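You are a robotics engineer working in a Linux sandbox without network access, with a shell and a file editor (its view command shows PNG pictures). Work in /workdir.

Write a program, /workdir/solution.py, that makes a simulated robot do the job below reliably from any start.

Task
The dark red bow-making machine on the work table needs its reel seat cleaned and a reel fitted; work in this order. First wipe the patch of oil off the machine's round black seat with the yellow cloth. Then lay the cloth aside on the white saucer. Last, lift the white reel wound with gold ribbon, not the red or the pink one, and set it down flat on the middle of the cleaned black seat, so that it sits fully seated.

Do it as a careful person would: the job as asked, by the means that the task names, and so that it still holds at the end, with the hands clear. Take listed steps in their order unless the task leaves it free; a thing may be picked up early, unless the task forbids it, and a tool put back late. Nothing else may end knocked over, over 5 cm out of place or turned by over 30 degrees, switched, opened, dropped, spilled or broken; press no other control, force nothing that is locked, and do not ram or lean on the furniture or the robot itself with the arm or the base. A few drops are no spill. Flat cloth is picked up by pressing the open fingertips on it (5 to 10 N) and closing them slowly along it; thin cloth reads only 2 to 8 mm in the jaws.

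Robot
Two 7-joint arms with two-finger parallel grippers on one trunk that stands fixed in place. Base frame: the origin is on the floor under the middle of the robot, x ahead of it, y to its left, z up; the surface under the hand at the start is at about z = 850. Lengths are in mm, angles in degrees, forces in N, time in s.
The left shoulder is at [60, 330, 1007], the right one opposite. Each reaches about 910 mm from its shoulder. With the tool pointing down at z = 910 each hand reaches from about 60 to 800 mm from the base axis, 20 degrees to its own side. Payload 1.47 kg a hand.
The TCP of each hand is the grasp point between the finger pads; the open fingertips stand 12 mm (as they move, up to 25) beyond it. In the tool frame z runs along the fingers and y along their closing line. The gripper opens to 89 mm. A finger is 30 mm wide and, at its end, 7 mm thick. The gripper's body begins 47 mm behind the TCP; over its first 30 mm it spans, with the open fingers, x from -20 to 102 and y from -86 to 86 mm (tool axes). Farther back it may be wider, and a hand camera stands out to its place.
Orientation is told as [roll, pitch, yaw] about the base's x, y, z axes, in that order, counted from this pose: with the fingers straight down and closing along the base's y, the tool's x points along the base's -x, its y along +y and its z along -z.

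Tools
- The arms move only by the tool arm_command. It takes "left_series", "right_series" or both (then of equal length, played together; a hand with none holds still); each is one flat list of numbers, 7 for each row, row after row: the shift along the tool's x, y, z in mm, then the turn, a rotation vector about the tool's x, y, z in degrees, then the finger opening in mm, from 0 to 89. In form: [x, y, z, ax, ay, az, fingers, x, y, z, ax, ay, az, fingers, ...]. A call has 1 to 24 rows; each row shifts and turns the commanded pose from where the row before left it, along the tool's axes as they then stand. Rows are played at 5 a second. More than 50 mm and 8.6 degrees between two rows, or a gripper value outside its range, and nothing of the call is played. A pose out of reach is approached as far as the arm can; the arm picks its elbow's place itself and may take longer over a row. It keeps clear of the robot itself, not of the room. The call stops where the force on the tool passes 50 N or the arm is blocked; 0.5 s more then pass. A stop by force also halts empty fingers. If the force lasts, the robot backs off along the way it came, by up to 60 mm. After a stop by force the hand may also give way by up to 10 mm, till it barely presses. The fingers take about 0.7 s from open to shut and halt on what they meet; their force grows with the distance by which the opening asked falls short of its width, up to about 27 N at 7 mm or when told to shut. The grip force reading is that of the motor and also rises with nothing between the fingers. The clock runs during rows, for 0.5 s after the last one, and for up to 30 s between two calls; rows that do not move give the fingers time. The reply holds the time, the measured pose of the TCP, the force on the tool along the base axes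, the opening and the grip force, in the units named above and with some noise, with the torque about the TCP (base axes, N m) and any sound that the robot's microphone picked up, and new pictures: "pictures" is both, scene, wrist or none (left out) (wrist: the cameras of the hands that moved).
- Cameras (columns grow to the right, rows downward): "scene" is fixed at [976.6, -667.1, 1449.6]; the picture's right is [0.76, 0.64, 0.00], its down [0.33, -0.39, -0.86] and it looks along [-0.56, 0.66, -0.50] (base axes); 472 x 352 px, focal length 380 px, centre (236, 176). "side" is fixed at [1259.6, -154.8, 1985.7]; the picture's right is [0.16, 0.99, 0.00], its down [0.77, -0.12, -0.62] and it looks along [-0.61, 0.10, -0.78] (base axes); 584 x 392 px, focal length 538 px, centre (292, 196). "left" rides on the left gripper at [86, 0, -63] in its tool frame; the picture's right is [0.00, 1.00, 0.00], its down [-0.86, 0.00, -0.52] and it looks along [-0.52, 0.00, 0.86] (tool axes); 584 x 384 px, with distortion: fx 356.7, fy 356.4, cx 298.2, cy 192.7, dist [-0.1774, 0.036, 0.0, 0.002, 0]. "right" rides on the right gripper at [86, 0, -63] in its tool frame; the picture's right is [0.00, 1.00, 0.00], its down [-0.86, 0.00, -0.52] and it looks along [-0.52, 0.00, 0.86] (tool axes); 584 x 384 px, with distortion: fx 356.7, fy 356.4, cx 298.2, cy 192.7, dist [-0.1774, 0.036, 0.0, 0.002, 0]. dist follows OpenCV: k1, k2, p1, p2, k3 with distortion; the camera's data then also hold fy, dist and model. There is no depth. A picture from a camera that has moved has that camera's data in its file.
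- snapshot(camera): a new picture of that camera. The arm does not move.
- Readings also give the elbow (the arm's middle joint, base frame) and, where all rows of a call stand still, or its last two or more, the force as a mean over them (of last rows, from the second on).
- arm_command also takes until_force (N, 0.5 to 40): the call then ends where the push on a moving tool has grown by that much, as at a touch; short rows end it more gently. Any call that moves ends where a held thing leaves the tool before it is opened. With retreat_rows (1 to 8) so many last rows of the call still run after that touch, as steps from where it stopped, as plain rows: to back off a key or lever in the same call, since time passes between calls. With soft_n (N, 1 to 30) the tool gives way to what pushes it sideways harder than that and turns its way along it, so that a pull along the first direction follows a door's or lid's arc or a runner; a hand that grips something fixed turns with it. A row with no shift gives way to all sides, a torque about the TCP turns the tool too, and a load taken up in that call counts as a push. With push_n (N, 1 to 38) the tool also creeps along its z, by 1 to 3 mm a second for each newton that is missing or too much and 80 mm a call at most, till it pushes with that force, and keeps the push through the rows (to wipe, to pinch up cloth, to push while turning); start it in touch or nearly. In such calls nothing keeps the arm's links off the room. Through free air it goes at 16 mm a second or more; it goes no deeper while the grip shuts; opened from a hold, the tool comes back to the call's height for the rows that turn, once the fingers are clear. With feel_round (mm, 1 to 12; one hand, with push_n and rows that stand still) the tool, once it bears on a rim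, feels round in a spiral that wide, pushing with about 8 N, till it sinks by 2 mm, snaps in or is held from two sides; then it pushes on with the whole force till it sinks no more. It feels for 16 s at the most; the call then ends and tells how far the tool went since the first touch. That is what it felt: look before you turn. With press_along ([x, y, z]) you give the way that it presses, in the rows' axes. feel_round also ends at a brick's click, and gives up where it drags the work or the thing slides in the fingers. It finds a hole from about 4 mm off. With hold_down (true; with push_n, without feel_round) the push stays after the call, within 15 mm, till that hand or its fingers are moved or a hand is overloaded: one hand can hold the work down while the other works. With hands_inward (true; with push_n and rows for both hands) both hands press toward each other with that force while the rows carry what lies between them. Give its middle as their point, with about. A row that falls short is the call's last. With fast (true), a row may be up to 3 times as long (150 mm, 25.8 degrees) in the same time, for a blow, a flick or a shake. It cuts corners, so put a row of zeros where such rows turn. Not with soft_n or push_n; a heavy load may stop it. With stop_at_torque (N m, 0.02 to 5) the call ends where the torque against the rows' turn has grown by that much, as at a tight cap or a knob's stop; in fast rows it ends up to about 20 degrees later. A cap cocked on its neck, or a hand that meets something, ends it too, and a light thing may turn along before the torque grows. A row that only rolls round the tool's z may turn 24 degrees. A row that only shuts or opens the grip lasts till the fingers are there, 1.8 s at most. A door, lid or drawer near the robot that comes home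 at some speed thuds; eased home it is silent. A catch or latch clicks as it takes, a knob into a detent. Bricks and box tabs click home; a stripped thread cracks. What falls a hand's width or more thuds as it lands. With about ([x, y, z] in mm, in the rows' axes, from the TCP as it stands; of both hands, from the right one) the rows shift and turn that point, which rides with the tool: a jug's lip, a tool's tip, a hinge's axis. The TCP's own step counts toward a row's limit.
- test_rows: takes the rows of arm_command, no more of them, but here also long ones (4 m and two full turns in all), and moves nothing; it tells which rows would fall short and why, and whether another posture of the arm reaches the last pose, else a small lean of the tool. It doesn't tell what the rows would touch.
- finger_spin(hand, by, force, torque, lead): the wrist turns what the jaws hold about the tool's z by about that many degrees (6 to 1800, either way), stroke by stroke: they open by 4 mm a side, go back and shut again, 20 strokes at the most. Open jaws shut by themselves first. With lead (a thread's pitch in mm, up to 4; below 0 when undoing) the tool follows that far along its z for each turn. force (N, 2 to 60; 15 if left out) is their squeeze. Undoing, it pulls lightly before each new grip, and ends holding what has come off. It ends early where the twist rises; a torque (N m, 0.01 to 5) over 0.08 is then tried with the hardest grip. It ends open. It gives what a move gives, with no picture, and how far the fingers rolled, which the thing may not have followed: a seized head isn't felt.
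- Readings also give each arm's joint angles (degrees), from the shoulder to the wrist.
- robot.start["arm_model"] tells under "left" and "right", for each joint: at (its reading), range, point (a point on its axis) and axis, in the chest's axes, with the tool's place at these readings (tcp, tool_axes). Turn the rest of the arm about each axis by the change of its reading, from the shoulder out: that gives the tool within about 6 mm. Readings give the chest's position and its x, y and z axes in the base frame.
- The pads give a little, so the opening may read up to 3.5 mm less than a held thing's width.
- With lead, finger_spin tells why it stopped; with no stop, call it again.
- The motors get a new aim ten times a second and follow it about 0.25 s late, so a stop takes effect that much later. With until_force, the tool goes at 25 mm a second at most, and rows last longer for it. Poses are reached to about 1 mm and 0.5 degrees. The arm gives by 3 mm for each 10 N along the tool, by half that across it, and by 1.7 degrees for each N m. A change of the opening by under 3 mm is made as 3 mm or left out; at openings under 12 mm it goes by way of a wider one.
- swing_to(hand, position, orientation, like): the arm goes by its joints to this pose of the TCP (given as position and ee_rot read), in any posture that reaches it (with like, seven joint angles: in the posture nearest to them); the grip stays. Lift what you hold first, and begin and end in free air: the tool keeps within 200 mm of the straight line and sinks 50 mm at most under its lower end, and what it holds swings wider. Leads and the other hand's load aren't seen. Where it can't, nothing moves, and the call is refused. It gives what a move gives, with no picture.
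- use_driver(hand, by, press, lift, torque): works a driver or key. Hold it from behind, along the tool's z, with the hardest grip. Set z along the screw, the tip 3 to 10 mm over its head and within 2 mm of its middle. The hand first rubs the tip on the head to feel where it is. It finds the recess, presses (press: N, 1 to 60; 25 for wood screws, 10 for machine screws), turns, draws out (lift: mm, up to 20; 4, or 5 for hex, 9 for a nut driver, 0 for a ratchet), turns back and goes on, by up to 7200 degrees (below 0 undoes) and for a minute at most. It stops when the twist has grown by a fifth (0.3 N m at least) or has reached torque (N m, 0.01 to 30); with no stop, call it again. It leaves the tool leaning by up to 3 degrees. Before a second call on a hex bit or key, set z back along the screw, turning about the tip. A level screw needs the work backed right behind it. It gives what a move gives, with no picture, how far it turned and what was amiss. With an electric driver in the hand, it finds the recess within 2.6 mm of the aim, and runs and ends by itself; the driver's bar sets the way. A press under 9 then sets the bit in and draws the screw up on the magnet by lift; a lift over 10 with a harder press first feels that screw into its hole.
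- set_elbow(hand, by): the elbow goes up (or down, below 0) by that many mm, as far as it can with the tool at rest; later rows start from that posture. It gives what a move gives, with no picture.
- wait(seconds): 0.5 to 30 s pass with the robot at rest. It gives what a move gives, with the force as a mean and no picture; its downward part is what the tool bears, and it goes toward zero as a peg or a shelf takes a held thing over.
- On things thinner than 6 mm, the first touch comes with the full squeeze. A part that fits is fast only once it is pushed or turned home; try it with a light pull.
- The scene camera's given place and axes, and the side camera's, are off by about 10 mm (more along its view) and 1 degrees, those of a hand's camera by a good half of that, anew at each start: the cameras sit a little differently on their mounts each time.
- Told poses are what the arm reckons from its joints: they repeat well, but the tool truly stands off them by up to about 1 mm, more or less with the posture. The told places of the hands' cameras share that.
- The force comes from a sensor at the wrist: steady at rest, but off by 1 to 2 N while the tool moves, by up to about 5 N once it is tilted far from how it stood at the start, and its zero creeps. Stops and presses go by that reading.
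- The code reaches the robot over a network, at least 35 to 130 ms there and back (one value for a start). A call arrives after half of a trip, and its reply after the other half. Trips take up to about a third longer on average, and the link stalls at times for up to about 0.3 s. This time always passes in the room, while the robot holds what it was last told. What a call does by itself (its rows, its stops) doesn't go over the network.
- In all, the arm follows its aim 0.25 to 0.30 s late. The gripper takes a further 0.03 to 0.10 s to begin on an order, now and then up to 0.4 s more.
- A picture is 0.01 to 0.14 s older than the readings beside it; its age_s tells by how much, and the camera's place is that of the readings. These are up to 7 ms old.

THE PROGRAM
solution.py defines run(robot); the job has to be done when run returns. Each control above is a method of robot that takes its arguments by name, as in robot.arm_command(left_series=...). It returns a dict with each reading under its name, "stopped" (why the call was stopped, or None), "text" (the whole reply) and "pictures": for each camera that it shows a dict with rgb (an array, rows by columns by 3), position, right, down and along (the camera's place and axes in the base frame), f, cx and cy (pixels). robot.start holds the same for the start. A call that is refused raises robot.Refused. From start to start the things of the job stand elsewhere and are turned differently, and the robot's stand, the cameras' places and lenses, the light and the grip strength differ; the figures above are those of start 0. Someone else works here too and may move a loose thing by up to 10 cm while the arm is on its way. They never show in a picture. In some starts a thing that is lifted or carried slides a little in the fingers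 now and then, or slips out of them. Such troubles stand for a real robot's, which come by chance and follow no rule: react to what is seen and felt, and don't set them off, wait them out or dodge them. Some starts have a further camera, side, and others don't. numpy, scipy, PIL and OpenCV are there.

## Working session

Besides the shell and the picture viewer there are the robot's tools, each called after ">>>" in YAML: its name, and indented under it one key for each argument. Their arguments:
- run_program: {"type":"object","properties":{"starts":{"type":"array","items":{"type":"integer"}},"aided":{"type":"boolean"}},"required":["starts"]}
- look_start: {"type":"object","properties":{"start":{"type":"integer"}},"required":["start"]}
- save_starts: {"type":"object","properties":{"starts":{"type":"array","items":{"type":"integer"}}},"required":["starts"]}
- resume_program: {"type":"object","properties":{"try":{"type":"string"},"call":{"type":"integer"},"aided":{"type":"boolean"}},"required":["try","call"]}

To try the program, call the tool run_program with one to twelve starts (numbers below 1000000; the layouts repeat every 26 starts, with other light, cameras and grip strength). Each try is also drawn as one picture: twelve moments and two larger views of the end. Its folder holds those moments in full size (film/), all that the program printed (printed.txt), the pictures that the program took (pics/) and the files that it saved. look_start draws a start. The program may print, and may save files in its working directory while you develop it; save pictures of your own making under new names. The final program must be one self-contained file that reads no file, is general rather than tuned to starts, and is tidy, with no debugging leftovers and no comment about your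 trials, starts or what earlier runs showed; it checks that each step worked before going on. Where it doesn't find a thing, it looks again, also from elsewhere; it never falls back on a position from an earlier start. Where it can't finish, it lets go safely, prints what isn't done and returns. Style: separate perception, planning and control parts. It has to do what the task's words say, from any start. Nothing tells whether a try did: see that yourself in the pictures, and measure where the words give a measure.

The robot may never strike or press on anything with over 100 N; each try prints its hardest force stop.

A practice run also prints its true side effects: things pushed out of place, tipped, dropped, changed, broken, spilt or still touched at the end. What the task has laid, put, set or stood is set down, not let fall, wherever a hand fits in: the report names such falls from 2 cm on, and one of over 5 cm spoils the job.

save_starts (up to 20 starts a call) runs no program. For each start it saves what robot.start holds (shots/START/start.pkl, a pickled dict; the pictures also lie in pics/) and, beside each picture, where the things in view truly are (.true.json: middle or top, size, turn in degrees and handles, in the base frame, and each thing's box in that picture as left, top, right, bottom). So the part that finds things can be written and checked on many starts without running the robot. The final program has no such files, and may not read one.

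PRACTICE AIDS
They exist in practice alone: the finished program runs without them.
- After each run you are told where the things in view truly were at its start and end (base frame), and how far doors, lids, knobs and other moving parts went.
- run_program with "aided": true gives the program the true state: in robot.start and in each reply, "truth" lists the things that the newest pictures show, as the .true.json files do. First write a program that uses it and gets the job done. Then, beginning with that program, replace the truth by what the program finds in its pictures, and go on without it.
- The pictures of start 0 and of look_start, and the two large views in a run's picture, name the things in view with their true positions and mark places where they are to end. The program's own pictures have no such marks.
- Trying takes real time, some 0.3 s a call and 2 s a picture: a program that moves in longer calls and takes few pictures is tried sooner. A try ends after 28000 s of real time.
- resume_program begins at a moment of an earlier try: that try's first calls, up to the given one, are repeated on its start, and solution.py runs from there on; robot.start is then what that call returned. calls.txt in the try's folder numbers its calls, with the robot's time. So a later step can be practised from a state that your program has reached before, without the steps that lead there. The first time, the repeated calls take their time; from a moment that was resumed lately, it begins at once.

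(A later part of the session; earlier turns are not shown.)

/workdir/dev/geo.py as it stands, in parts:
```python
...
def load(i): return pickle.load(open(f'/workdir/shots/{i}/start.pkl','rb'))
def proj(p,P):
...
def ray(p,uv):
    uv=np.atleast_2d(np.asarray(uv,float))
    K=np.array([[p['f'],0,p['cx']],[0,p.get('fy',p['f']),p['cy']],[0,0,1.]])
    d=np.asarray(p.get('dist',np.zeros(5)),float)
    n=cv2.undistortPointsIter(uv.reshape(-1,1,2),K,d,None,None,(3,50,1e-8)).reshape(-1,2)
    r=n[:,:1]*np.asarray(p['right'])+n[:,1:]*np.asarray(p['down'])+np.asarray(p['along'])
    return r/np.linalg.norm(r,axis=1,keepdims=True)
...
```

```bash
cd /workdir; cat > dev/col.py <<'E'
import sys; sys.path.insert(0,'dev')
from geo import *
import json,glob,os,collections
def truth(i):
    th={}
    for f in glob.glob(f'/workdir/shots/{i}/pics/*.true.json'):
        for t in json.load(open(f))['things']:
            if t['name']=='ribbon reel' and t['centre'][2]<880: continue
            th[t['name']]=t
    return th
if __name__=='__main__':
  S=collections.defaultdict(list)
  ids=sorted(int(d) for d in os.listdir('shots'))
  for i in ids:
    s=load(i);th=truth(i); seat=np.array(th['bow maker reel seat']['top'])
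    pts=dict(cloth=(th['polishing cloth']['centre'],40),saucer=(th['saucer']['centre'],35),plate=(seat+[70,0,-5],15),wood=(seat+[180,120,-20],30),tissue=(np.array(th['tissue paper']['centre'])+[-50,-60,0],20),seat=(seat+[-10,-18,0],6),winder=(seat+[275,170,-8],5))
    for cam,p in s['pictures'].items():
        for k,(c,r) in pts.items():
            g=np.array([[a,b,0] for a in(-r,-r/2,0,r/2,r) for b in(-r,-r/2,0,r/2,r)])+c
            uv=proj(p,g).round().astype(int);H,W=p['rgb'].shape[:2]
            if (uv<0).any() or (uv[:,0]>=W).any() or (uv[:,1]>=(H if cam in('scene','side') else 250)).any(): continue
            S[k].append(np.median(p['rgb'][uv[:,1],uv[:,0]],0))
  for k,v in S.items():
    v=np.array(v,np.float32); hsv=cv2.cvtColor(v[None]/255,cv2.COLOR_RGB2HSV)[0]
    h=(hsv[:,0]+90)%360-90
    q=[0,2,10,50,90,98,100]
    print(k,len(v),'H',np.percentile(h,q).round(),'S',np.percentile(hsv[:,1],q).round(2),'V',np.percentile(hsv[:,2],q).round(2))
  print([i for i in ids if 'side' not in load(i)['pictures']])
  print(set((c,p['rgb'].shape,round(p['f'],-2)) for i in ids for c,p in load(i)['pictures'].items()))
E
python3 dev/col.py
```

```text
cloth 179 H [42. 43. 45. 47. 51. 55. 59.] S [0.38 0.44 0.49 0.58 0.64 0.66 0.68] V [0.59 0.67 0.75 0.85 0.95 1.   1.  ]
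saucer 160 H [-80. -60. -15.  24. 210. 259. 270.] S [0.   0.   0.01 0.04 0.1  0.14 0.16] V [0.61 0.77 0.84 0.93 1.   1.   1.  ]
plate 213 H [-20.  -9.  -6.  -1.   3.   4.   5.] S [0.23 0.36 0.39 0.51 0.58 0.63 0.69] V [0.09 0.38 0.49 0.56 0.64 0.71 0.76]
wood 119 H [27. 29. 31. 34. 36. 38. 46.] S [0.24 0.26 0.3  0.37 0.42 0.47 0.48] V [0.61 0.73 0.8  0.87 0.95 0.99 1.  ]
tissue 208 H [-60. -52. -37. -22. -13.  -8.  -6.] S [0.09 0.15 0.2  0.24 0.28 0.3  0.31] V [0.7  0.78 0.87 0.96 1.   1.   1.  ]
seat 226 H [-87. -82. -64. 220. 258. 270. 270.] S [0.02 0.04 0.07 0.17 0.5  0.75 0.86] V [0.03 0.05 0.07 0.22 0.46 0.58 0.89]
winder 110 H [-48. -40.  16.  40. 240. 269. 270.] S [0.02 0.03 0.06 0.15 0.27 0.51 0.64] V [0.05 0.09 0.21 0.62 0.78 0.88 0.98]
[]
{('scene', (352, 472, 3), 500.0), ('scene', (352, 472, 3), 400.0), ('right', (384, 584, 3), 400.0), ('left', (384, 584, 3), 400.0), ('scene', (352, 472, 3), 300.0), ('side', (392, 584, 3), 500.0), ('side', (392, 584, 3), 400.0)}
```

```bash
cd /workdir; cat > dev/col2.py <<'E'
import sys; sys.path.insert(0,'dev')
from geo import *
from col import truth
import os,collections
S=collections.defaultdict(list)
ids=sorted(int(d) for d in os.listdir('shots'))
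def wood(p):
    im=cv2.GaussianBlur(p['rgb'].astype(np.float32),(0,0),1)
    hsv=cv2.cvtColor(im/255,cv2.COLOR_RGB2HSV)
    m=(hsv[...,0]>22)&(hsv[...,0]<46)&(hsv[...,1]>.2)&(hsv[...,1]<.52)&(hsv[...,2]>.5)
    return np.median(im[m],0),m.mean()
W=[]
for i in ids:
    s=load(i);th=truth(i); seat=np.array(th['bow maker reel seat']['top'])
    pts=dict(cloth=(th['polishing cloth']['centre'],40),saucer=(th['saucer']['centre'],35),plate=(seat+[70,0,-5],15),wood=(seat+[180,120,-20],30),tissue=(np.array(th['tissue paper']['centre'])+[-50,-60,0],20),seat=(seat+[-10,-18,0],6),winder=(seat+[268,40,-8],3),oil=(seat+[4,4,0],4))
    for cam,p in s['pictures'].items():
        w,fr=wood(p); W.append([*w,fr])
        for k,(c,r) in pts.items():
            if k in('oil','seat') and cam!='left': continue
            g=np.array([[a,b,0] for a in(-r,-r/2,0,r/2,r) for b in(-r,-r/2,0,r/2,r)])+c
            uv=proj(p,g).round().astype(int);H,Wd=p['rgb'].shape[:2]
            if (uv<0).any() or (uv[:,0]>=Wd).any() or (uv[:,1]>=(H if cam in('scene','side') else 250)).any(): continue
            S[k].append(np.median(p['rgb'][uv[:,1],uv[:,0]],0)*np.array([220,183,137])/w)
q=[0,2,10,50,90,98,100]
print(np.percentile(W,q,axis=0).round(2))
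for k,v in S.items():
    v=np.array(v,np.float32); hsv=cv2.cvtColor(v[None]/255,cv2.COLOR_RGB2HSV)[0]
    h=(hsv[:,0]+90)%360-90
    print(k,len(v),'H',np.percentile(h,q).round(),'S',np.percentile(hsv[:,1],q).round(2),'V',np.percentile(hsv[:,2],q).round(2),'B',np.percentile(v[:,2],q).round())
E
python3 dev/col2.py; python3 - <<'E'
import sys; sys.path.insert(0,'/workdir/dev')
from geo import *
import os
ids=sorted(int(d) for d in os.listdir('/workdir/shots'))
T=[]
from col import truth
for i in ids:
    p=load(i)['pictures']['left']; seat=np.array(truth(i)['bow maker reel seat']['top'])
    xs=np.arange(-60,60,0.8);X,Y=np.meshgrid(xs,xs,indexing='ij')
    uv=proj(p,np.stack([X.ravel(),Y.ravel(),0*X.ravel()],1)+seat).astype(np.float32).reshape(*X.shape,2)
    T.append(cv2.remap(p['rgb'][:,:,::-1],uv[...,0],uv[...,1],cv2.INTER_CUBIC))
cv2.imwrite('/workdir/v/a.png',np.vstack([np.hstack(T[k:k+12]) for k in range(0,60,12)]))
E
```

```text
[[1.4955e+02 1.2470e+02 9.1310e+01 1.8000e-01]
 [1.6860e+02 1.3983e+02 1.0010e+02 2.4000e-01]
 [1.8743e+02 1.5587e+02 1.1344e+02 2.7000e-01]
 [2.1465e+02 1.7906e+02 1.3481e+02 4.0000e-01]
 [2.3536e+02 2.0024e+02 1.5622e+02 4.9000e-01]
 [2.5041e+02 2.1255e+02 1.6678e+02 5.2000e-01]
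 [2.5363e+02 2.2507e+02 1.7669e+02 5.4000e-01]]
cloth 179 H [42. 45. 46. 47. 48. 48. 54.] S [0.47 0.48 0.51 0.58 0.62 0.64 0.69] V [0.82 0.84 0.86 0.88 0.91 0.94 1.11] B [ 72.  81.  85.  94. 111. 117. 121.]
saucer 160 H [-34. -11.   8.  25.  33.  38.  47.] S [0.02 0.03 0.03 0.06 0.08 0.11 0.21] V [0.87 0.88 0.9  0.94 0.99 1.02 1.2 ] B [198. 207. 212. 227. 240. 250. 252.]
plate 213 H [-11.  -4.  -3.  -0.   1.   3.   5.] S [0.25 0.38 0.39 0.52 0.58 0.62 0.66] V [0.1  0.46 0.51 0.58 0.68 0.7  0.77] B [ 10.  45.  57.  72. 108. 112. 125.]
wood 119 H [31. 31. 33. 33. 34. 35. 37.] S [0.32 0.34 0.36 0.38 0.41 0.42 0.51] V [0.8  0.81 0.84 0.87 0.91 0.94 1.03] B [118. 123. 127. 139. 148. 151. 156.]
tissue 208 H [-57. -27. -25. -20. -15. -13.  -1.] S [0.11 0.18 0.22 0.25 0.27 0.28 0.32] V [0.87 0.88 0.91 0.97 1.05 1.1  1.24] B [187. 190. 193. 207. 226. 234. 240.]
winder 120 H [-90. -86.  -9.  35.  40. 254. 266.] S [0.02 0.03 0.04 0.14 0.3  0.41 0.69] V [0.05 0.07 0.21 0.69 0.94 1.02 1.1 ] B [  9.  13.  39. 147. 228. 248. 251.]
seat 58 H [-86. -84. -71. 247. 261. 268. 270.] S [0.05 0.06 0.08 0.13 0.19 0.22 0.24] V [0.1  0.12 0.14 0.22 0.43 0.52 0.58] B [ 25.  29.  36.  57. 109. 131. 149.]
oil 58 H [ 47.  50.  54.  60.  69.  74. 233.] S [0.07 0.1  0.33 0.56 0.74 0.8  0.82] V [0.09 0.1  0.11 0.13 0.22 0.28 0.31] B [ 5.  6.  7. 14. 38. 60. 63.]
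```

View /workdir/v/a.png

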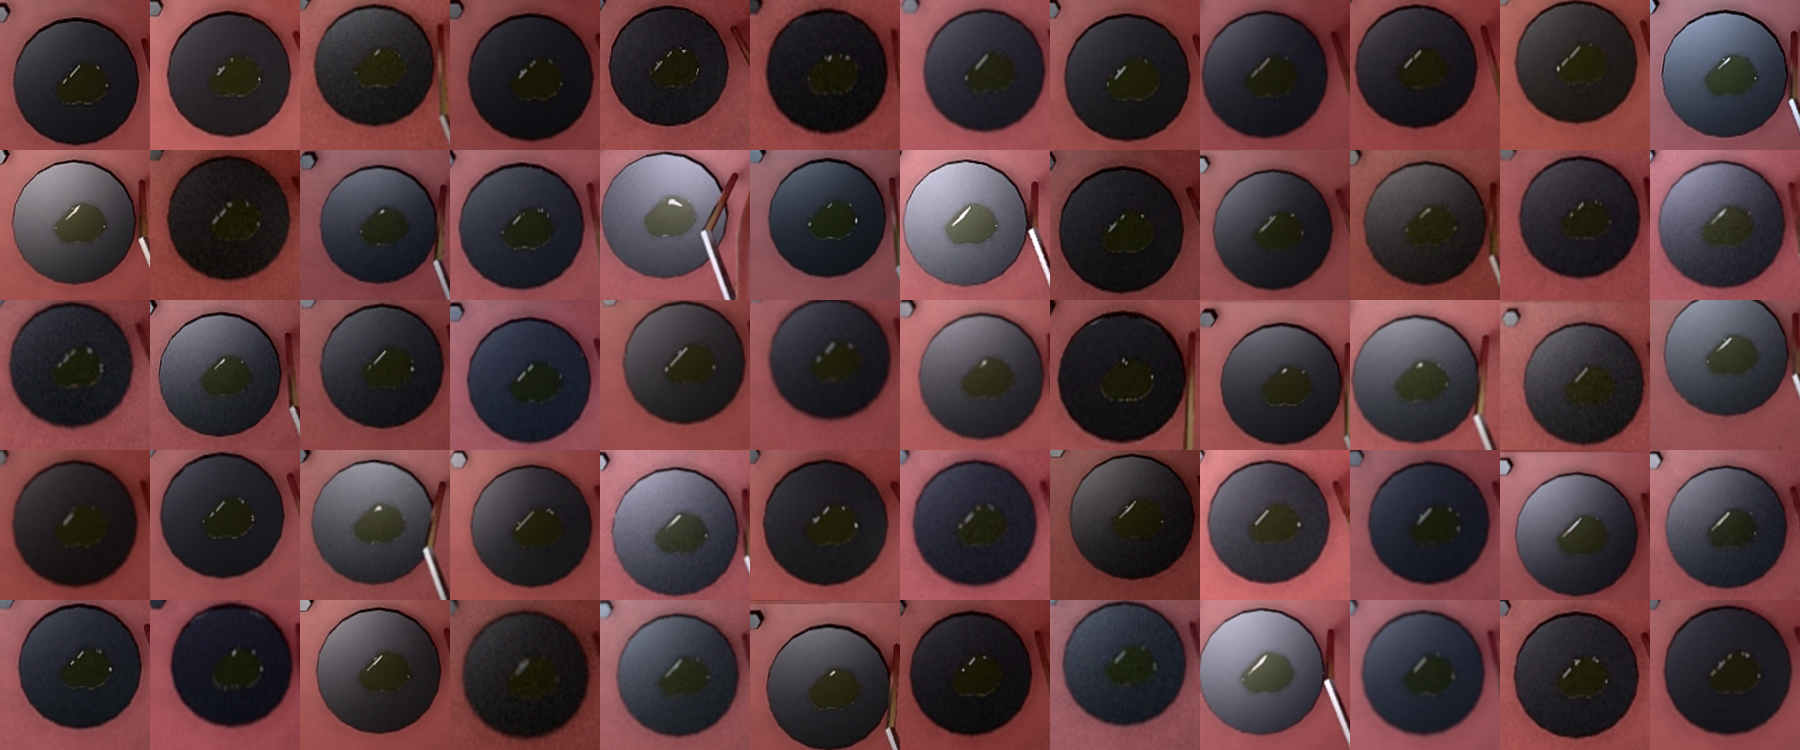

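```bash
cd /workdir; mkdir -p src; cat > src/a_head.py <<'E'
"""Wipe the oil off the bow maker's seat, lay the cloth on the saucer, seat the gold reel.

Lengths are in mm, angles in degrees and forces in N; places are in the base frame.
The file has four parts: perception, planning, control and the job's steps.
"""
from dataclasses import dataclass

import cv2
import numpy as np
from scipy.optimize import least_squares
from scipy.spatial.transform import Rotation

UP = np.array([0.0, 0.0, 1.0])

# The things' own measures.
TABLE_Z = 850.0
SEAT_RADIUS, SEAT_WALL, SEAT_OVER_TABLE = 40.0, 5.0, 20.0
SAUCER_RADIUS, SAUCER_HEIGHT = 74.5, 20.0
REEL_RADIUS, REEL_HEIGHT, FLANGE, RIBBON_RADIUS, HOLE_RADIUS = 34.0, 28.0, 1.5, 31.0, 6.0
CLOTH_AREA = 177.0 ** 2


class Failure(Exception):
    """A step cannot be finished."""


def heading(angle):
    """The level unit vector (or vectors) at this angle from the base's x axis."""
    angle = np.radians(angle)
    return np.stack([np.cos(angle), np.sin(angle), np.zeros_like(angle)], axis=-1)


def azimuth(vector):
    return float(np.degrees(np.arctan2(vector[1], vector[0])))


def level_distance(a, b):
    return np.linalg.norm((np.asarray(a) - b)[..., :2], axis=-1)


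def wrapped(angle, period=360.0):
    return (angle + period / 2) % period - period / 2


def turn(rotation_vector):
    return Rotation.from_rotvec(rotation_vector, degrees=True).as_matrix()


def turn_vector(matrix):
    return Rotation.from_matrix(matrix).as_rotvec(degrees=True)


def tipping(axis):
    """The rotation vector that tips the vertical over to this unit axis."""
    hinge = np.cross(UP, axis)
    sine = np.linalg.norm(hinge)
    return hinge * np.degrees(np.arctan2(sine, axis[2])) / max(sine, 1e-9)


E
cat > src/b_perc.py <<'E'
# ======================================================================================
# Perception
# ======================================================================================

WOOD_RGB = np.array([220.0, 183.0, 137.0])
WORK_AREA = ((150.0, 1080.0), (-750.0, 750.0))


def white_balance(rgb):
    """Channel gains that give the wooden table top its usual colour."""
    smooth = cv2.GaussianBlur(rgb.astype(np.float32), (0, 0), 1.0)
    hue, sat, val = cv2.split(cv2.cvtColor(smooth / 255, cv2.COLOR_RGB2HSV))
    wood = (hue > 22) & (hue < 46) & (sat > 0.2) & (sat < 0.52) & (val > 0.45)
    return WOOD_RGB / np.median(smooth[wood], axis=0) if wood.mean() > 0.03 else np.ones(3)


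class Camera:
    """A camera's place and lens; `mount` is its shift and turn from the told place."""

    def __init__(self, picture, mount=np.zeros(6)):
        told = np.array([picture["right"], picture["down"], picture["along"]], float).T
        self.origin = np.asarray(picture["position"], float) + told @ mount[:3]
        self.axes = told @ turn(mount[3:])
        self.lens = np.array([[picture["f"], 0, picture["cx"] - 0.5],
                              [0, picture.get("fy", picture["f"]), picture["cy"] - 0.5],
                              [0, 0, 1.0]])
        self.dist = np.asarray(picture.get("dist", np.zeros(5)), float)

    def project(self, points):
        """Pixels of points; those behind the camera or far aside fall outside the picture."""
        x, y, depth = np.moveaxis((points - self.origin) @ self.axes, -1, 0)
        ahead = np.hypot(x, y) < 1.6 * depth
        depth = np.where(ahead, depth, np.inf)
        x, y = x / depth, y / depth
        k1, k2, p1, p2, k3 = self.dist
        r2 = x * x + y * y
        radial = 1 + r2 * (k1 + r2 * (k2 + r2 * k3))
        bent = np.stack([x * radial + 2 * p1 * x * y + p2 * (r2 + 2 * x * x),
                         y * radial + 2 * p2 * x * y + p1 * (r2 + 2 * y * y)], axis=-1)
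        pixels = bent * np.diag(self.lens)[:2] + self.lens[:2, 2]
        return np.where(ahead[..., None], pixels, -1000.0)

    def on_plane(self, pixels, point, normal=UP):
        """Where the rays of these pixels meet a plane."""
        flat = cv2.undistortPointsIter(pixels.reshape(-1, 1, 2), self.lens, self.dist, None, None,
                                       (cv2.TERM_CRITERIA_COUNT, 20, 0)).reshape(-1, 2)
        rays = np.column_stack([flat, np.ones(len(flat))]) @ self.axes.T
        return self.origin + rays * ((point - self.origin) @ normal / (rays @ normal))[:, None]


class View(Camera):
    """A white-balanced picture, with masks of the colours that matter."""

    def __init__(self, picture, gains, mount=np.zeros(6)):
        super().__init__(picture, mount)
        self.picture = picture
        rgb = cv2.GaussianBlur((picture["rgb"] * gains).astype(np.float32), (0, 0), 0.7)
        hue, sat, val = cv2.split(cv2.cvtColor(rgb / 255, cv2.COLOR_RGB2HSV))
        hue = wrapped(hue)
        red, green, blue = cv2.split(rgb)
        self.blue, self.redness, self.oiliness = blue, red - green, green - blue
        self.yellow = (hue > 41) & (hue < 64) & (sat > 0.43) & (val > 0.25)
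        self.gold = (hue > 32) & (hue < 54) & (sat > 0.55) & (val > 0.2)
        self.white = (sat < 0.14) & (val > 0.6) | (sat < 0.24) & (blue > 195) & (hue > 0)
        self.dark_red = (hue > -22) & (hue < 12) & (sat > 0.22) & (sat < 0.76) & (val > 0.22) & (green < 150)
        self.pink = (hue > -60) & (hue < -4) & (sat > 0.14) & (sat < 0.45) & (green > 110)
        self.grey = (np.abs(red - green) < 20) & (green < 190)
        self.wood = (hue > 24) & (hue < 41) & (sat > 0.24) & (sat < 0.55) & (val > 0.4)

    @staticmethod
    def read(image, pixels):
        """Values of an image at a 2-D array of pixels; NaN outside the picture."""
        return cv2.remap(image.astype(np.float32), pixels.astype(np.float32), None, cv2.INTER_LINEAR,
                         borderMode=cv2.BORDER_CONSTANT, borderValue=np.nan)

    def sample(self, image, points):
        return self.read(image, self.project(points))


class TopView:
    """A view redrawn on a level grid at height z."""

    def __init__(self, view, z, area=WORK_AREA, step=3.0):
        xs, ys = (np.arange(low, high, step) for low, high in area)
        self.points = np.stack(np.broadcast_arrays(xs[:, None], ys[None], float(z)), axis=-1)
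        self.pixels = view.project(self.points)
        self.seen = np.isfinite(View.read(view.blue, self.pixels))
        self.step = step

    def draw(self, image):
        return np.nan_to_num(View.read(image, self.pixels))

    def ring_share(self, mask, inner, outer):
        """For each grid point, the share that a mask has of the visible part of a ring round it."""
        reach = np.arange(-(outer // self.step), outer // self.step + 1) * self.step
        radius = np.hypot(reach[:, None], reach[None])
        ring = ((radius >= inner) & (radius <= outer)).astype(np.float32)
        ring /= ring.sum()
        total, seen = (cv2.filter2D(layer, -1, ring, borderType=cv2.BORDER_CONSTANT)
                       for layer in (self.draw(mask), self.seen.astype(np.float32)))
        return total / np.maximum(seen, 0.7)

    def peaks(self, score, least, count=6):
        """The best places of a score map, well apart, as (score, point) pairs."""
        score, found = score.copy(), []
        while len(found) < count and score.max() > least:
            best = np.unravel_index(score.argmax(), score.shape)
            near = level_distance(self.points, self.points[best]) < 50
            summit = near & (score > 0.93 * score[best])
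            found.append((float(score[best]), self.points[summit].mean(axis=0)))
            score[near] = 0
        return found


def square_round(centre, half):
    return [(value - half, value + half) for value in centre[:2]]


def circle(centre, radius, angles, axis=UP):
    return centre + radius * heading(angles) @ turn(tipping(axis)).T


def trace_edge(view, image, centre, radius, angles, reach, contrast, axis=UP):
    """Pixels near a circle's outline where the image changes most on the way out of it.

    The change has the sign and at least the size of `contrast` (per pixel) and lies within
    `reach` mm of the circle.
    """
    points = circle(centre, radius, angles, axis)
    pixels = view.project(points)
    tangents = view.project(circle(centre, radius, angles + 1.0, axis)) - pixels
    normals = tangents[:, ::-1] * [1, -1] / np.maximum(np.linalg.norm(tangents, axis=1), 1e-6)[:, None]
    normals *= np.sign(np.sum(normals * (pixels - view.project(centre)), axis=1))[:, None]
    span = max(3.0, reach * view.lens[0, 0] / np.linalg.norm(centre - view.origin))
    offsets = np.arange(-span - 1, span + 1.25, 0.5)
    profiles = View.read(image, pixels[:, None] + normals[:, None] * offsets[None, :, None])
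    slopes = np.nan_to_num(profiles[:, 2:] - profiles[:, :-2]) / contrast
    offsets = offsets[1:-1]
    best = (slopes * (1 - 0.5 * (offsets / span) ** 2))[:, 1:-1].argmax(axis=1) + 1
    close = np.abs(offsets[None] - offsets[best][:, None]) <= 1.5
    strength = slopes[np.arange(len(best)), best]
    weights = close * np.maximum(slopes - 0.5 * strength[:, None], 0) + 1e-9
    edge = pixels + normals * ((weights * offsets).sum(axis=1) / weights.sum(axis=1))[:, None]
    return edge[strength > 1]


def outline_misses(camera, pixels, centre, radius, axis=UP):
    """How far each pixel's ray passes outside a circle, measured across the ray."""
    if not len(pixels):
        return np.zeros(0)
    hits = camera.on_plane(pixels, centre, axis)
    spokes = hits - centre
    lengths = np.linalg.norm(spokes, axis=1)
    rays = hits - camera.origin
    slant = np.sum(spokes * rays, axis=1) / lengths / (rays @ axis)
    return (lengths - radius) / np.sqrt(1 + slant ** 2)


def robust_fit(residuals, guess, scale):
    return least_squares(residuals, guess, loss="cauchy", f_scale=scale, max_nfev=30).x


ALL_ROUND = np.arange(0.0, 360.0, 5.0)


# ---------------------------------------- the seat ----------------------------------------

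def spot_seat(view):
    """Places of a grey disc in a dark red plate, as (score, point) pairs."""
    top = TopView(view, TABLE_Z + SEAT_OVER_TABLE)
    score = top.ring_share(view.grey, 15, SEAT_RADIUS - 5) * top.ring_share(view.dark_red, SEAT_RADIUS + 5, 60)
    return top.peaks(score, 0.45)


def seat_misses(camera, pixels, centre):
    """Misses of the seat's silhouette, which takes in its wall on the camera's side."""
    return np.minimum(outline_misses(camera, pixels, centre, SEAT_RADIUS),
                      outline_misses(camera, pixels, centre - SEAT_WALL * UP, SEAT_RADIUS))


def fit_seat(view, guess):
    """The seat's middle at the guess's height and the pixels of its outline, or None."""
    centre = np.array(guess, float)
    for reach in (14.0, 6.0, 4.0):
        pixels = trace_edge(view, view.redness, centre, SEAT_RADIUS, ALL_ROUND, reach, 5.0)
        if len(pixels) < 30:
            return None
        centre[:2] = robust_fit(lambda xy: seat_misses(view, pixels, np.append(xy, centre[2])), centre[:2], 1.5)
    pixels = pixels[np.abs(seat_misses(view, pixels, centre)) < 3.0]
    return (centre, pixels) if len(pixels) >= 45 else None


def calibrate(outlines, guess):
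    """A hand camera's mount error and the seat's middle, from (picture, outline pixels) pairs."""
    spread = np.array([4.0, 4.0, 4.0, 0.5, 0.5, 0.5])

    def residuals(unknowns):
        mount, centre, swell = unknowns[:6], unknowns[6:9], unknowns[9]
        misses = [seat_misses(Camera(picture, mount), pixels, centre) - swell for picture, pixels in outlines]
        return np.concatenate(misses + [mount / spread, [swell / 0.3, (centre[2] - guess[2]) / 3.0]])

    best = least_squares(residuals, np.concatenate([np.zeros(6), guess, [0.0]]), loss="soft_l1", f_scale=0.5).x
    return best[:6], best[6:9]


def housing_direction(views, seat):
    """The way from the seat to the machine's housing, along the edges of the base plate."""
    tops = [TopView(view, seat[2] - SEAT_WALL, square_round(seat, 200), 2.0) for view in views]
    radius = level_distance(tops[0].points, seat)
    votes, red, seen = 0.0, 0.0, 1e-6
    for view, top in zip(views, tops):
        plate, table = (cv2.GaussianBlur(top.draw(mask), (0, 0), 2.0) for mask in (view.dark_red, view.wood))
        along_x, along_y = np.gradient(plate)
        rim = (table > 0.15) & (radius < 125)
        votes += np.sum((np.hypot(along_x, along_y) * np.exp(4j * np.arctan2(along_y, along_x)))[rim])
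        red, seen = red + plate, seen + top.seen
    ways = np.degrees(np.angle(votes)) / 4 + np.array([0.0, 90.0, 180.0, -90.0])
    spots = [level_distance(tops[0].points, seat + 150 * heading(way)) < 30 for way in ways]
    return float(ways[np.argmax([red[spot].sum() / (seen[spot].sum() + 1) for spot in spots])])


def find_oil(view, seat):
    """Oily square millimetres of the seat, as offsets from its middle; None if it is hidden."""
    top = TopView(view, seat[2], square_round(seat, SEAT_RADIUS), 1.0)
    face = level_distance(top.points, seat) < SEAT_RADIUS - 3
    if not top.seen[face].all() or top.draw(view.yellow & (view.redness + view.oiliness > 60))[face].sum() > 10:
        return None
    oiliness = cv2.GaussianBlur(top.draw(view.oiliness), (0, 0), 1.2)
    oily = face & (oiliness > max(np.median(oiliness[face]), 0) + 7)
    oily = cv2.morphologyEx(oily.astype(np.uint8), cv2.MORPH_OPEN, np.ones((2, 2), np.uint8)) > 0
    return top.points[oily] - seat


# ---------------------------------- the cloth and the saucer ----------------------------------

@dataclass
class Cloth:
    centre: np.ndarray
    points: np.ndarray
    area: float
    direction: float    # of its longer side
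    whole: bool         # no part of it is cut off by the picture's border


def find_cloth(view, z=TABLE_Z):
    """The largest yellow patch, drawn at height z, or None."""
    top = TopView(view, z)
    mask = (top.draw(view.yellow) > 0.5).astype(np.uint8)
    mask = cv2.morphologyEx(mask, cv2.MORPH_CLOSE, np.ones((3, 3), np.uint8))
    mask = cv2.morphologyEx(mask, cv2.MORPH_OPEN, np.ones((4, 4), np.uint8), anchor=(1, 1))
    count, labels, stats, _ = cv2.connectedComponentsWithStats(mask)
    if count < 2:
        return None
    patch = labels == 1 + stats[1:, cv2.CC_STAT_AREA].argmax()
    points, area = top.points[patch], patch.sum() * top.step ** 2
    if area < 0.14 * CLOTH_AREA:
        return None
    _, (length, width), angle = cv2.minAreaRect(points[:, :2].astype(np.float32))
    border = cv2.dilate(patch.astype(np.uint8), np.ones((5, 5), np.uint8)) > 0
    return Cloth(points.mean(axis=0), points, area, angle + 90.0 * (width > length), bool(top.seen[border].all()))


def spot_saucer(view):
    """Places of a white disc of the saucer's size, which the cloth may partly cover."""
    top = TopView(view, TABLE_Z + SAUCER_HEIGHT)
    white = top.ring_share(view.white, 0, SAUCER_RADIUS - 6)
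    covered = top.ring_share(view.white | view.yellow, 0, SAUCER_RADIUS - 6)
    outside = top.ring_share(view.white, SAUCER_RADIUS + 6, SAUCER_RADIUS + 22)
    table = top.ring_share(view.wood, SAUCER_RADIUS + 6, SAUCER_RADIUS + 40)
    return top.peaks(covered ** 2 * (1 - outside) ** 2 * np.clip(white / 0.25, 0, 1) * np.clip(table / 0.15, 0, 1), 0.4)


def fit_saucer(view, guess):
    """The middle of the saucer's rim, or None if no such rim is near the guess."""
    centre = np.array(guess, float)
    whiteness = view.blue - np.abs(view.redness)
    for reach in (22.0, 10.0, 5.0):
        pixels = trace_edge(view, whiteness, centre, SAUCER_RADIUS, ALL_ROUND, reach, -6.0)
        if len(pixels) < 20:
            return None
        centre[:2] = robust_fit(
            lambda xy: outline_misses(view, pixels, np.append(xy, centre[2]), SAUCER_RADIUS), centre[:2], 2.0)
    return centre if np.sum(np.abs(outline_misses(view, pixels, centre, SAUCER_RADIUS)) < 3.5) >= 24 else None


# ---------------------------------------- the reel ----------------------------------------

@dataclass
class Reel:
    top: np.ndarray     # the middle of the upper flange
    axis: np.ndarray

    @property
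    def foot(self):
        return self.top - REEL_HEIGHT * self.axis

    @property
    def tilt(self):
        return float(np.linalg.norm(tipping(self.axis)))


def near_side(view, reel, half):
    """Angles round the reel within `half` of the side that faces the camera."""
    return azimuth((view.origin - reel.top) @ turn(tipping(reel.axis))) + np.arange(-half, half + 1, 4.0)


def gold_share(view, reel):
    """How much of the winding looks gold where the upper flange doesn't hide it."""
    angles = near_side(view, reel, 40)
    band = np.array([circle(reel.top - depth * reel.axis, RIBBON_RADIUS, angles, reel.axis)
                     for depth in (13.0, 16.0, 19.0, 22.0)])
    return float(np.nan_to_num(view.sample(view.gold, band)).mean())


def spot_reel(view):
    """Places of a white flange of the reel's size over a gold winding."""
    found = []
    for z in TABLE_Z + REEL_HEIGHT + np.array([0.0, 22.0]):
        top = TopView(view, z, step=2.0)
        score = (top.ring_share(view.white, 10, REEL_RADIUS - 4)
                 * (1 - top.ring_share(view.white, REEL_RADIUS + 4, REEL_RADIUS + 12)))
        found += [(value * gold_share(view, Reel(point, UP)), point) for value, point in top.peaks(score, 0.45, 12)]
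    return sorted((pair for pair in found if pair[0] > 0.15), key=lambda pair: -pair[0])


def fit_reel(view, guess, reaches=(10.0, 6.0, 3.0, 2.0)):
    """The gold reel's place and axis from its rims in one close view, or None."""
    def posed(unknowns):
        return Reel(unknowns[:3], turn([*unknowns[3:], 0.0]) @ UP)

    def misses(unknowns):
        reel = posed(unknowns)
        return np.concatenate([outline_misses(view, pixels, reel.top - depth * reel.axis, radius, reel.axis)
                               for pixels, depth, radius in edges])

    first = np.concatenate([guess.top, tipping(guess.axis)[:2]])
    unknowns = first
    for reach in reaches:
        reel = posed(unknowns)
        rims = [(FLANGE, REEL_RADIUS, near_side(view, reel, 76), -1, reach),
                (REEL_HEIGHT - FLANGE, RIBBON_RADIUS, near_side(view, reel, 52), 1, reach),
                (0.0, REEL_RADIUS, near_side(view, reel, 84) + 180, -1, reach),
                (0.0, HOLE_RADIUS, ALL_ROUND[::3], 1, min(reach, 5.0))]
        edges = [(trace_edge(view, view.blue, reel.top - depth * reel.axis, radius, angles, span, 6.0 * sign,
                             reel.axis), depth, radius) for depth, radius, angles, sign, span in rims]
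        if sum(len(edge[0]) for edge in edges) < 40:
            return None
        unknowns = robust_fit(lambda x: np.concatenate([misses(x), (x - first) / 40]), unknowns, reach / 4)
    reel = posed(unknowns)
    matched = np.sum(np.abs(misses(unknowns)) < 0.8) / sum(len(rim[2]) for rim in rims)
    reel.matched = matched
    return reel if matched > 0.6 and gold_share(view, reel) > 0.6 else None


E
cat > dev/t_coarse.py <<'E'
import sys,os,time; sys.path.insert(0,'/workdir/dev')
exec(open('/workdir/src/a_head.py').read()+open('/workdir/src/b_perc.py').read())
from geo import load
from col import truth
import collections
ids=sorted(int(d) for d in os.listdir('/workdir/shots'))
st=collections.defaultdict(list)
for i in ids:
    s=load(i);th=truth(i)
    T=dict(seat=th['bow maker reel seat']['top'],saucer=th['saucer']['centre'],reel=th['ribbon reel']['centre'],cloth=th['polishing cloth']['centre'])
    allc=collections.defaultdict(list)
    for cam,p in s['pictures'].items():
        v=View(p,white_balance(p['rgb']))
        c=find_cloth(v)
        for k,f in dict(seat=spot_seat(v),saucer=spot_saucer(v),reel=spot_reel(v),cloth=[(c.area/CLOTH_AREA,c.centre)] if c else []).items():
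            good=[a for a,b in f if level_distance(b,T[k])<60]; bad=[(round(a,2),b.round()) for a,b in f if level_distance(b,T[k])>=60]
            st[k,cam].append((max(good,default=0),max([b[0] for b in bad],default=0)))
            allc[k]+=[(a,level_distance(b,T[k])) for a,b in f]
            if bad and bad[0][0]>max(good,default=0): print(i,cam,k,'good',np.round(good,2),'bad',bad[:2])
    for k in T:
        if not allc[k] or max(allc[k])[1]>60: print('!!',i,k,allc[k])
for k,v in sorted(st.items()):
    v=np.array(v); print(k,'found',(v[:,0]>0).sum(),np.percentile(v[v[:,0]>0,0],[0,10,50]).round(2) if (v[:,0]>0).any() else '', 'false',(v[:,1]>0).sum(),v[:,1].max())
E
time python3 dev/t_coarse.py 2>&1 | tail -60
```

```text
0 scene reel good [] bad [(0.9, array([790., 268., 900.])), (0.78, array([783., 305., 878.]))]
1 right reel good [] bad [(0.19, array([510.,  57., 900.])), (0.17, array([528.,  73., 878.]))]
5 left reel good [] bad [(0.39, array([666., -48., 878.])), (0.33, array([642., -36., 900.]))]
12 right saucer good [] bad [(0.42, array([ 840., -204.,  870.]))]
12 right reel good [] bad [(0.17, array([629.,  45., 878.])), (0.16, array([606.,  33., 900.]))]
13 right reel good [] bad [(0.27, array([ 614., -456.,  878.]))]
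17 left reel good [] bad [(0.16, array([755., 576., 878.])), (0.15, array([714., 543., 900.]))]
23 right reel good [0.33] bad [(0.41, array([820., 304., 878.]))]
25 left reel good [] bad [(0.24, array([531.,  73., 878.])), (0.2, array([510.,  86., 900.]))]
31 right reel good [] bad [(0.41, array([1002.,  441.,  878.])), (0.31, array([960., 406., 900.]))]
31 left saucer good [] bad [(0.67, array([318., 420., 870.]))]
32 right reel good [0.23] bad [(0.32, array([825., 307., 878.]))]
35 right reel good [] bad [(0.21, array([816., 309., 878.])), (0.15, array([ 608., -466.,  878.]))]
37 right reel good [0.18] bad [(0.2, array([810., 308., 878.]))]
38 right reel good [] bad [(0.2, array([634.,  47., 878.])), (0.18, array([609.,  35., 900.]))]
110 right reel good [0.48] bad [(0.56, array([837., 316., 878.])), (0.15, array([ 622., -468.,  878.]))]
114 right reel good [] bad [(0.21, array([ 626., -462.,  878.]))]
116 right reel good [] bad [(0.21, array([648.,  48., 878.])), (0.18, array([621.,  35., 900.]))]
('cloth', 'left') found 0  false 0 0
('cloth', 'right') found 60 [0.93 0.97 1.03] false 0 0.0
('cloth', 'scene') found 60 [0.69 0.99 1.04] false 0 0.0
('cloth', 'side') found 60 [0.79 0.94 1.03] false 0 0.0
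('reel', 'left') found 49 [0.37 0.53 0.99] false 17 0.55
('reel', 'right') found 25 [0.18 0.24 0.56] false 17 0.56
('reel', 'scene') found 52 [0.34 0.5  0.72] false 9 0.92
('reel', 'side') found 48 [0.16 0.49 0.88] false 10 0.6
('saucer', 'left') found 56 [0.5  0.6  0.98] false 14 0.67
('saucer', 'right') found 57 [0.46 0.92 1.  ] false 37 0.7
('saucer', 'scene') found 60 [0.95 0.99 1.  ] false 57 0.88
('saucer', 'side') found 60 [0.95 1.   1.  ] false 52 0.77
('seat', 'left') found 60 [0.6  0.69 0.75] false 20 0.67
('seat', 'right') found 55 [0.57 0.62 0.72] false 0 0.0
('seat', 'scene') found 60 [0.58 0.69 0.79] false 7 0.49
('seat', 'side') found 60 [0.65 0.68 0.76] false 3 0.54
real	2m6.386s
user	2m4.052s
sys	0m4.163s
```

```bash
cd /workdir; cat > dev/t_fine.py <<'E'
import sys,os,time,pickle; sys.path.insert(0,'/workdir/dev')
exec(open('/workdir/src/a_head.py').read()+open('/workdir/src/b_perc.py').read())
from geo import load
from col import truth
np.set_printoptions(suppress=True,precision=2,linewidth=150)
for run,i in (('003_start1',1),('005_start4',4),('005_start5',5)):
    L=pickle.load(open(f'runs/{run}/log.pkl','rb')); s=load(i); th=truth(i); g=white_balance(s['pictures']['left']['rgb'])
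    print(run,g,[white_balance(e['pic']['rgb'])[1].round(2) for e in L if e['cam']=='left'])
    outl=[];cs=[]
    for e in L:
        if e['cam']=='left' and e['name'].startswith('seat'):
            v=View(e['pic'],g); c=spot_seat(v); f=fit_seat(v,c[0][1]); outl.append((e['pic'],f[1])); cs.append(f[0]); print(round(c[0][0],2),f[0],len(f[1]))
    t=time.time();m,seat=calibrate(outl,np.mean(cs,0)); print('mount',m,'seat err',seat-th['bow maker reel seat']['top'],[np.std(seat_misses(Camera(p,m),px,seat)).round(2) for p,px in outl],time.time()-t)
    vs=[View(p,g,m) for p,_ in outl]
    print('dir',housing_direction(vs,seat),'oil',[len(o) if (o:=find_oil(v,seat)) is not None else None for v in vs])
    for k,e in enumerate(L):
        if e['cam']=='left' and not e['name'].startswith('seat'):
            v=View(e['pic'],g,m); c=spot_reel(v)
            tr=[t for t in e['truth'] if t['name']=='ribbon reel']; tr=min(tr,key=lambda t:np.linalg.norm(t['centre']-v.origin))
            r=fit_reel(v,Reel(c[0][1],UP)) if c else None
            r2=fit_reel(v,Reel(np.array(tr['centre'])+[2,2,16],UP))
            print(e['name'],[(round(a,2),b.round()) for a,b in c[:1]],*[(r.top-14*r.axis-tr['centre'],round(r.tilt,1),round(float(r.matched),2)) if r else None for r in (r,r2)],tr['tilt'])
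E
python3 dev/t_fine.py | sed 's/np.float64//g;s/array//g'
```

```text
003_start1 [0.88 0.86 0.86] [(0.83), (0.86), (0.86), (0.87), (0.84), (0.89), (0.88)]Traceback (most recent call last):
  File "/workdir/dev/t_fine.py", line 12, in <module>
    v=View(e['pic'],g); c=spot_seat(v); f=fit_seat(v,c[0][1]); outl.append((e['pic'],f[1])); cs.append(f[0]); print(round(c[0][0],2),f[0],len(f[1]))
                                                                                     ~^^^
TypeError: 'NoneType' object is not subscriptable
```

```bash
cd /workdir; cat > dev/dbg1.py <<'E'
import sys,os,time,pickle; sys.path.insert(0,'/workdir/dev')
exec(open('/workdir/src/a_head.py').read()+open('/workdir/src/b_perc.py').read())
from geo import load
L=pickle.load(open('runs/003_start1/log.pkl','rb')); g=white_balance(load(1)['pictures']['left']['rgb'])
for e in L:
    if e['cam']=='left' and e['name'].startswith('seat'):
        v=View(e['pic'],g); c=spot_seat(v); print(c)
        px=trace_edge(v,v.redness,c[0][1],40,ALL_ROUND,14,5.); print(len(px),seat_misses(v,px,c[0][1]).round())
E
python3 dev/dbg1.py | head -20
```

```text
[(0.767834484577179, array([460.17391304, 207.13043478, 870.        ])), (0.5010149478912354, array([505.5       , 434.14285714, 870.        ]))]
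72 [ 9.  9.  9.  9.  9.  9.  9.  9.  9.  9.  9.  9.  9.  9.  9. 10.  9.  9.
 10.  9.  9. 10. 10.  9.  9. 10.  9.  9.  9.  9.  8.  8.  8.  8.  8.  8.
  8.  8.  8.  8.  8.  8.  8.  8.  8.  8.  8.  9.  8.  8.  8.  9.  8.  8.
  9.  8.  8.  9.  9.  8.  8.  9.  8.  8.  8.  9.  8.  8.  9.  9.  9.  8.]
[(0.7613071799278259, array([456.57142857, 204.14285714, 870.        ])), (0.7041738629341125, array([411.35294118, 525.61764706, 870.        ]))]
72 [9. 9. 9. 9. 9. 9. 9. 9. 9. 9. 9. 9. 9. 9. 9. 9. 9. 9. 9. 9. 9. 9. 9. 9.
 9. 9. 9. 9. 9. 9. 9. 9. 9. 9. 9. 9. 9. 9. 8. 9. 9. 8. 8. 9. 8. 8. 8. 8.
 8. 8. 8. 8. 7. 7. 8. 8. 8. 8. 8. 8. 8. 8. 8. 8. 9. 9. 9. 9. 9. 9. 9. 9.]
[(0.7180681824684143, array([457.26315789, 201.31578947, 870.        ]))]
72 [ 8.  8.  8.  8.  8.  8.  8.  9.  9.  9.  9.  9.  9.  9.  9.  9.  9.  9.
  9.  9.  9.  9. 10. 10. 10. 10. 10. 10. 10. 10. 10. 10. 10. 10. 10. 10.
 10.  9.  9.  9.  9.  8.  8.  8.  7.  7.  7.  6.  5.  5.  6.  5.  5.  5.
  5.  5.  5.  5.  5.  5.  5.  5.  5.  5.  6.  6.  6.  6.  7.  7.  7.  7.]
[(0.6789650321006775, array([457.77272727, 197.72727273, 870.        ]))]
72 [7. 8. 8. 8. 8. 8. 8. 9. 9. 8. 8. 9. 9. 9. 9. 9. 9. 9. 9. 9. 9. 9. 9. 9.
 9. 9. 9. 9. 9. 9. 9. 9. 9. 9. 9. 9. 9. 9. 9. 8. 7. 7. 6. 5. 5. 4. 4. 3.
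 3. 3. 2. 2. 2. 2. 2. 2. 1. 2. 2. 2. 2. 2. 3. 3. 3. 4. 5. 5. 6. 6. 7. 7.]
[(0.7694196701049805, array([459.27272727, 201.27272727, 870.        ])), (0.5366523265838623, array([345.35294118, 478.76470588, 870.        ]))]
72 [ 8.  8.  8.  8.  8.  8.  8.  9.  9.  9.  9.  9.  9.  9.  9.  9.  9.  9.
```

```bash
cd /workdir; sed -i 's/SEAT_OVER_TABLE = 40.0, 5.0, 20.0/SEAT_OVER_TABLE = 48.0, 2.0, 20.0/' src/a_head.py; sed -i 's/SEAT_RADIUS + 5, 60)/SEAT_RADIUS + 5, SEAT_RADIUS + 18)/' src/b_perc.py
cat > dev/dbg1.py <<'E'
import sys,os,time,pickle; sys.path.insert(0,'/workdir/dev')
exec(open('/workdir/src/a_head.py').read()+open('/workdir/src/b_perc.py').read())
from geo import load
from col import truth
np.set_printoptions(suppress=True,precision=2,linewidth=150)
for run,i in (('003_start1',1),('005_start4',4),('005_start5',5)):
    L=pickle.load(open(f'runs/{run}/log.pkl','rb')); s=load(i); th=truth(i); g=white_balance(s['pictures']['left']['rgb'])
    S=np.array(th['bow maker reel seat']['top']);o=[]
    for e in L:
        if e['cam']=='left' and e['name'].startswith('seat'):
            v=View(e['pic'],g); c=spot_seat(v); f=fit_seat(v,c[0][1]); px=trace_edge(v,v.redness,f[0],48,ALL_ROUND,7,5.); o.append((e['pic'],px))
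    def res(x):
        r=[np.minimum(outline_misses(Camera(p,x[:6]),px,x[6:9],x[9]),outline_misses(Camera(p,x[:6]),px,x[6:9]-x[10]*UP,x[9])) for p,px in o]
        return np.concatenate(r+[x[:6]/[20,20,20,3,3,3]])
    r=least_squares(res,[0]*6+list(S)+[48,2],loss='soft_l1',f_scale=.3); print(r.x[:6],r.x[6:9]-S,r.x[9:],np.std(r.fun))
E
python3 dev/dbg1.py; python3 dev/t_fine.py | sed 's/np.float64//g;s/array//g'
```

```text
[-1.1  -1.57 -1.04 -0.1  -0.74  1.16] [ 0.03 -0.66 -1.32] [49.33  4.74] 0.21503458692405275
[ 1.28  1.89 -4.74  0.03  0.45 -0.01] [-0.84  0.48 -3.87] [48.5  2.7] 0.20634803117726258
[ 6.61  4.03 -1.41  0.62 -1.22  0.7 ] [-0.31  0.88 -0.79] [48.31  2.76] 0.22261278967973425
003_start1 [0.88 0.86 0.86] [(0.83), (0.86), (0.86), (0.87), (0.84), (0.89), (0.88)]
1.0 [460.56 207.64 870.  ] 72
0.99 [456.74 204.84 870.  ] 72
0.93 [456.22 204.19 870.  ] 72
0.92 [456.84 202.6  870.  ] 72
0.99 [458.99 201.15 870.  ] 72
mount [-2.5  -0.31  0.68  0.24 -0.35  0.72] seat err [ 0.07 -0.67 -2.29] [(0.17), (0.18), (0.19), (0.31), (0.18)] 0.07426071166992188
dir 89.68356251716614 oil [978, 964, 966, 987, 960]
reel0 [(0.99, ([779., 254., 900.]))] (([-0.36, -1.36, -0.65]), 0.6, 0.99) (([-0.37, -1.37, -0.65]), 0.6, 0.99) 0
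reel25 [(0.99, ([779., 254., 900.]))] (([ 0.5 , -0.81, -0.97]), 0.4, 1.0) (([ 0.5 , -0.82, -0.97]), 0.5, 1.0) 0
005_start4 [1.04 1.05 1.05] [(1.14), (1.1), (1.05), (1.1), (1.07), (0.99), (0.99), (0.98), (1.04), (1.02), (1.01), (1.1), (1.05), (1.05), (1.02)]
0.99 [457.93 201.42 870.  ] 72
0.97 [462.79 207.81 870.  ] 72
0.92 [462.55 202.71 870.  ] 72
0.96 [460.83 200.32 870.  ] 63
mount [ 1.03  1.34 -1.16  0.1   0.49  0.04] seat err [-0.84  0.47 -5.05] [(0.19), (0.2), (0.2), (0.23)] 0.09987449645996094
dir 90.27022734284401 oil [875, 888, 883, 840]
reel [(0.99, ([802., 251., 878.]))] (([  2.67,   0.23, -11.3 ]), 1.6, 0.99) (([  2.65,   0.23, -11.28]), 1.6, 0.99) 0
reel [(0.91, ([808., 260., 878.]))] (([ 4.05,  1.36, -9.48]), 1.6, 0.96) (([ 4.03,  1.35, -9.46]), 1.6, 0.96) 0
reel [(0.96, ([808., 250., 878.]))] (([ 5.44, -0.5 , -9.33]), 1.3, 0.98) (([ 5.43, -0.5 , -9.32]), 1.3, 0.98) 0
reel [(0.92, ([811., 250., 878.]))] (([  5.33,  -0.42, -10.8 ]), 1.1, 0.98) (([  5.32,  -0.41, -10.79]), 1.1, 0.98) 0
reel_in [(0.54, ([822., 242., 878.]))] (([ 5.96, -0.44, -9.13]), 0.9, 0.89) (([ 5.92, -0.38, -9.09]), 0.9, 0.87) 0
reel_grip [(0.49, ([830., 248., 878.]))] (([ 6.22, -0.3 , -9.22]), 0.8, 0.98) (([ 6.21, -0.29, -9.21]), 0.8, 0.98) 0
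reel_held [(0.81, ([814., 249., 900.]))] (([ 5.82, -0.14, -8.68]), 0.9, 0.97) (([ 5.82, -0.14, -8.68]), 0.9, 0.97) 0
reel_held [(0.73, ([713., 234., 900.]))] (([ 5.05,  0.89, -9.28]), 9.9, 0.88) (([ 5.07,  0.89, -9.29]), 9.9, 0.88) 11
reel_down [] None None 11
placed [(0.59, ([947., 650., 900.]))] None None 11
placed [(0.5, ([862., 551., 878.]))] None None 11
005_start5 [1.   1.01 1.03] [(1.08), (1.08), (1.06), (1.0), (1.13), (1.09), (1.02), (1.0), (1.13), (1.07), (1.03), (1.24), (1.14), (1.11), (1.03)]
0.99 [558.94 104.56 870.  ] 72
0.92 [560.94 106.44 870.  ] 72
0.9 [561.   104.74 870.  ] 72
0.93 [561.72 102.82 870.  ] 72
mount [ 4.88  3.74  0.4   0.67 -0.76 -0.05] seat err [-0.29  0.87 -1.54] [(0.2), (0.22), (0.23), (0.23)] 0.0579226016998291
dir 89.76458609104156 oil [883, 896, 885, 926]
reel [(0.99, ([882., 156., 900.]))] (([ 4.99, -0.39, -2.54]), 0.7, 1.0) (([ 4.99, -0.39, -2.53]), 0.7, 1.0) 0
reel [(0.96, ([881., 157., 900.]))] (([ 6.18,  3.2 , -2.19]), 0.4, 1.0) (([ 6.19,  3.21, -2.2 ]), 0.4, 1.0) 0
reel [(0.9, ([882., 156., 900.]))] (([ 6.64,  0.45, -1.88]), 0.3, 0.97) (([ 6.65,  0.45, -1.88]), 0.3, 0.98) 0
reel [(0.44, ([937., 151., 878.]))] (([ 5.47,  1.26, -7.46]), 0.7, 0.92) None 0
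reel_in [(0.71, ([1069.,   80.,  878.]))] None (([1.05, 0.41, 2.87]), 5.9, 0.66) 0
reel_grip [(0.64, ([1070.,   98.,  878.]))] None (([ 1.93, -0.08,  3.02]), 6.1, 0.71) 0
reel_held [(0.66, ([1064.,  178.,  900.]))] None (([-0.45, -1.04,  2.43]), 5.3, 0.68) 0
reel_held [(0.54, ([602., 283., 900.]))] None (([-1.52, -3.21,  0.17]), 3.9, 0.64) 0
reel_down [(0.49, ([576., 236., 878.]))] (([-0.83,  2.88, -1.86]), 0.7, 0.94) (([-1.51, -3.95,  0.28]), 4.0, 0.63) 0
placed [(0.97, ([560., 103., 900.]))] (([-0.34,  6.28, -2.7 ]), 0.5, 0.98) (([-0.35,  6.28, -2.7 ]), 0.5, 0.98) 0
placed [(0.44, ([968., 473., 878.]))] None None 0
```

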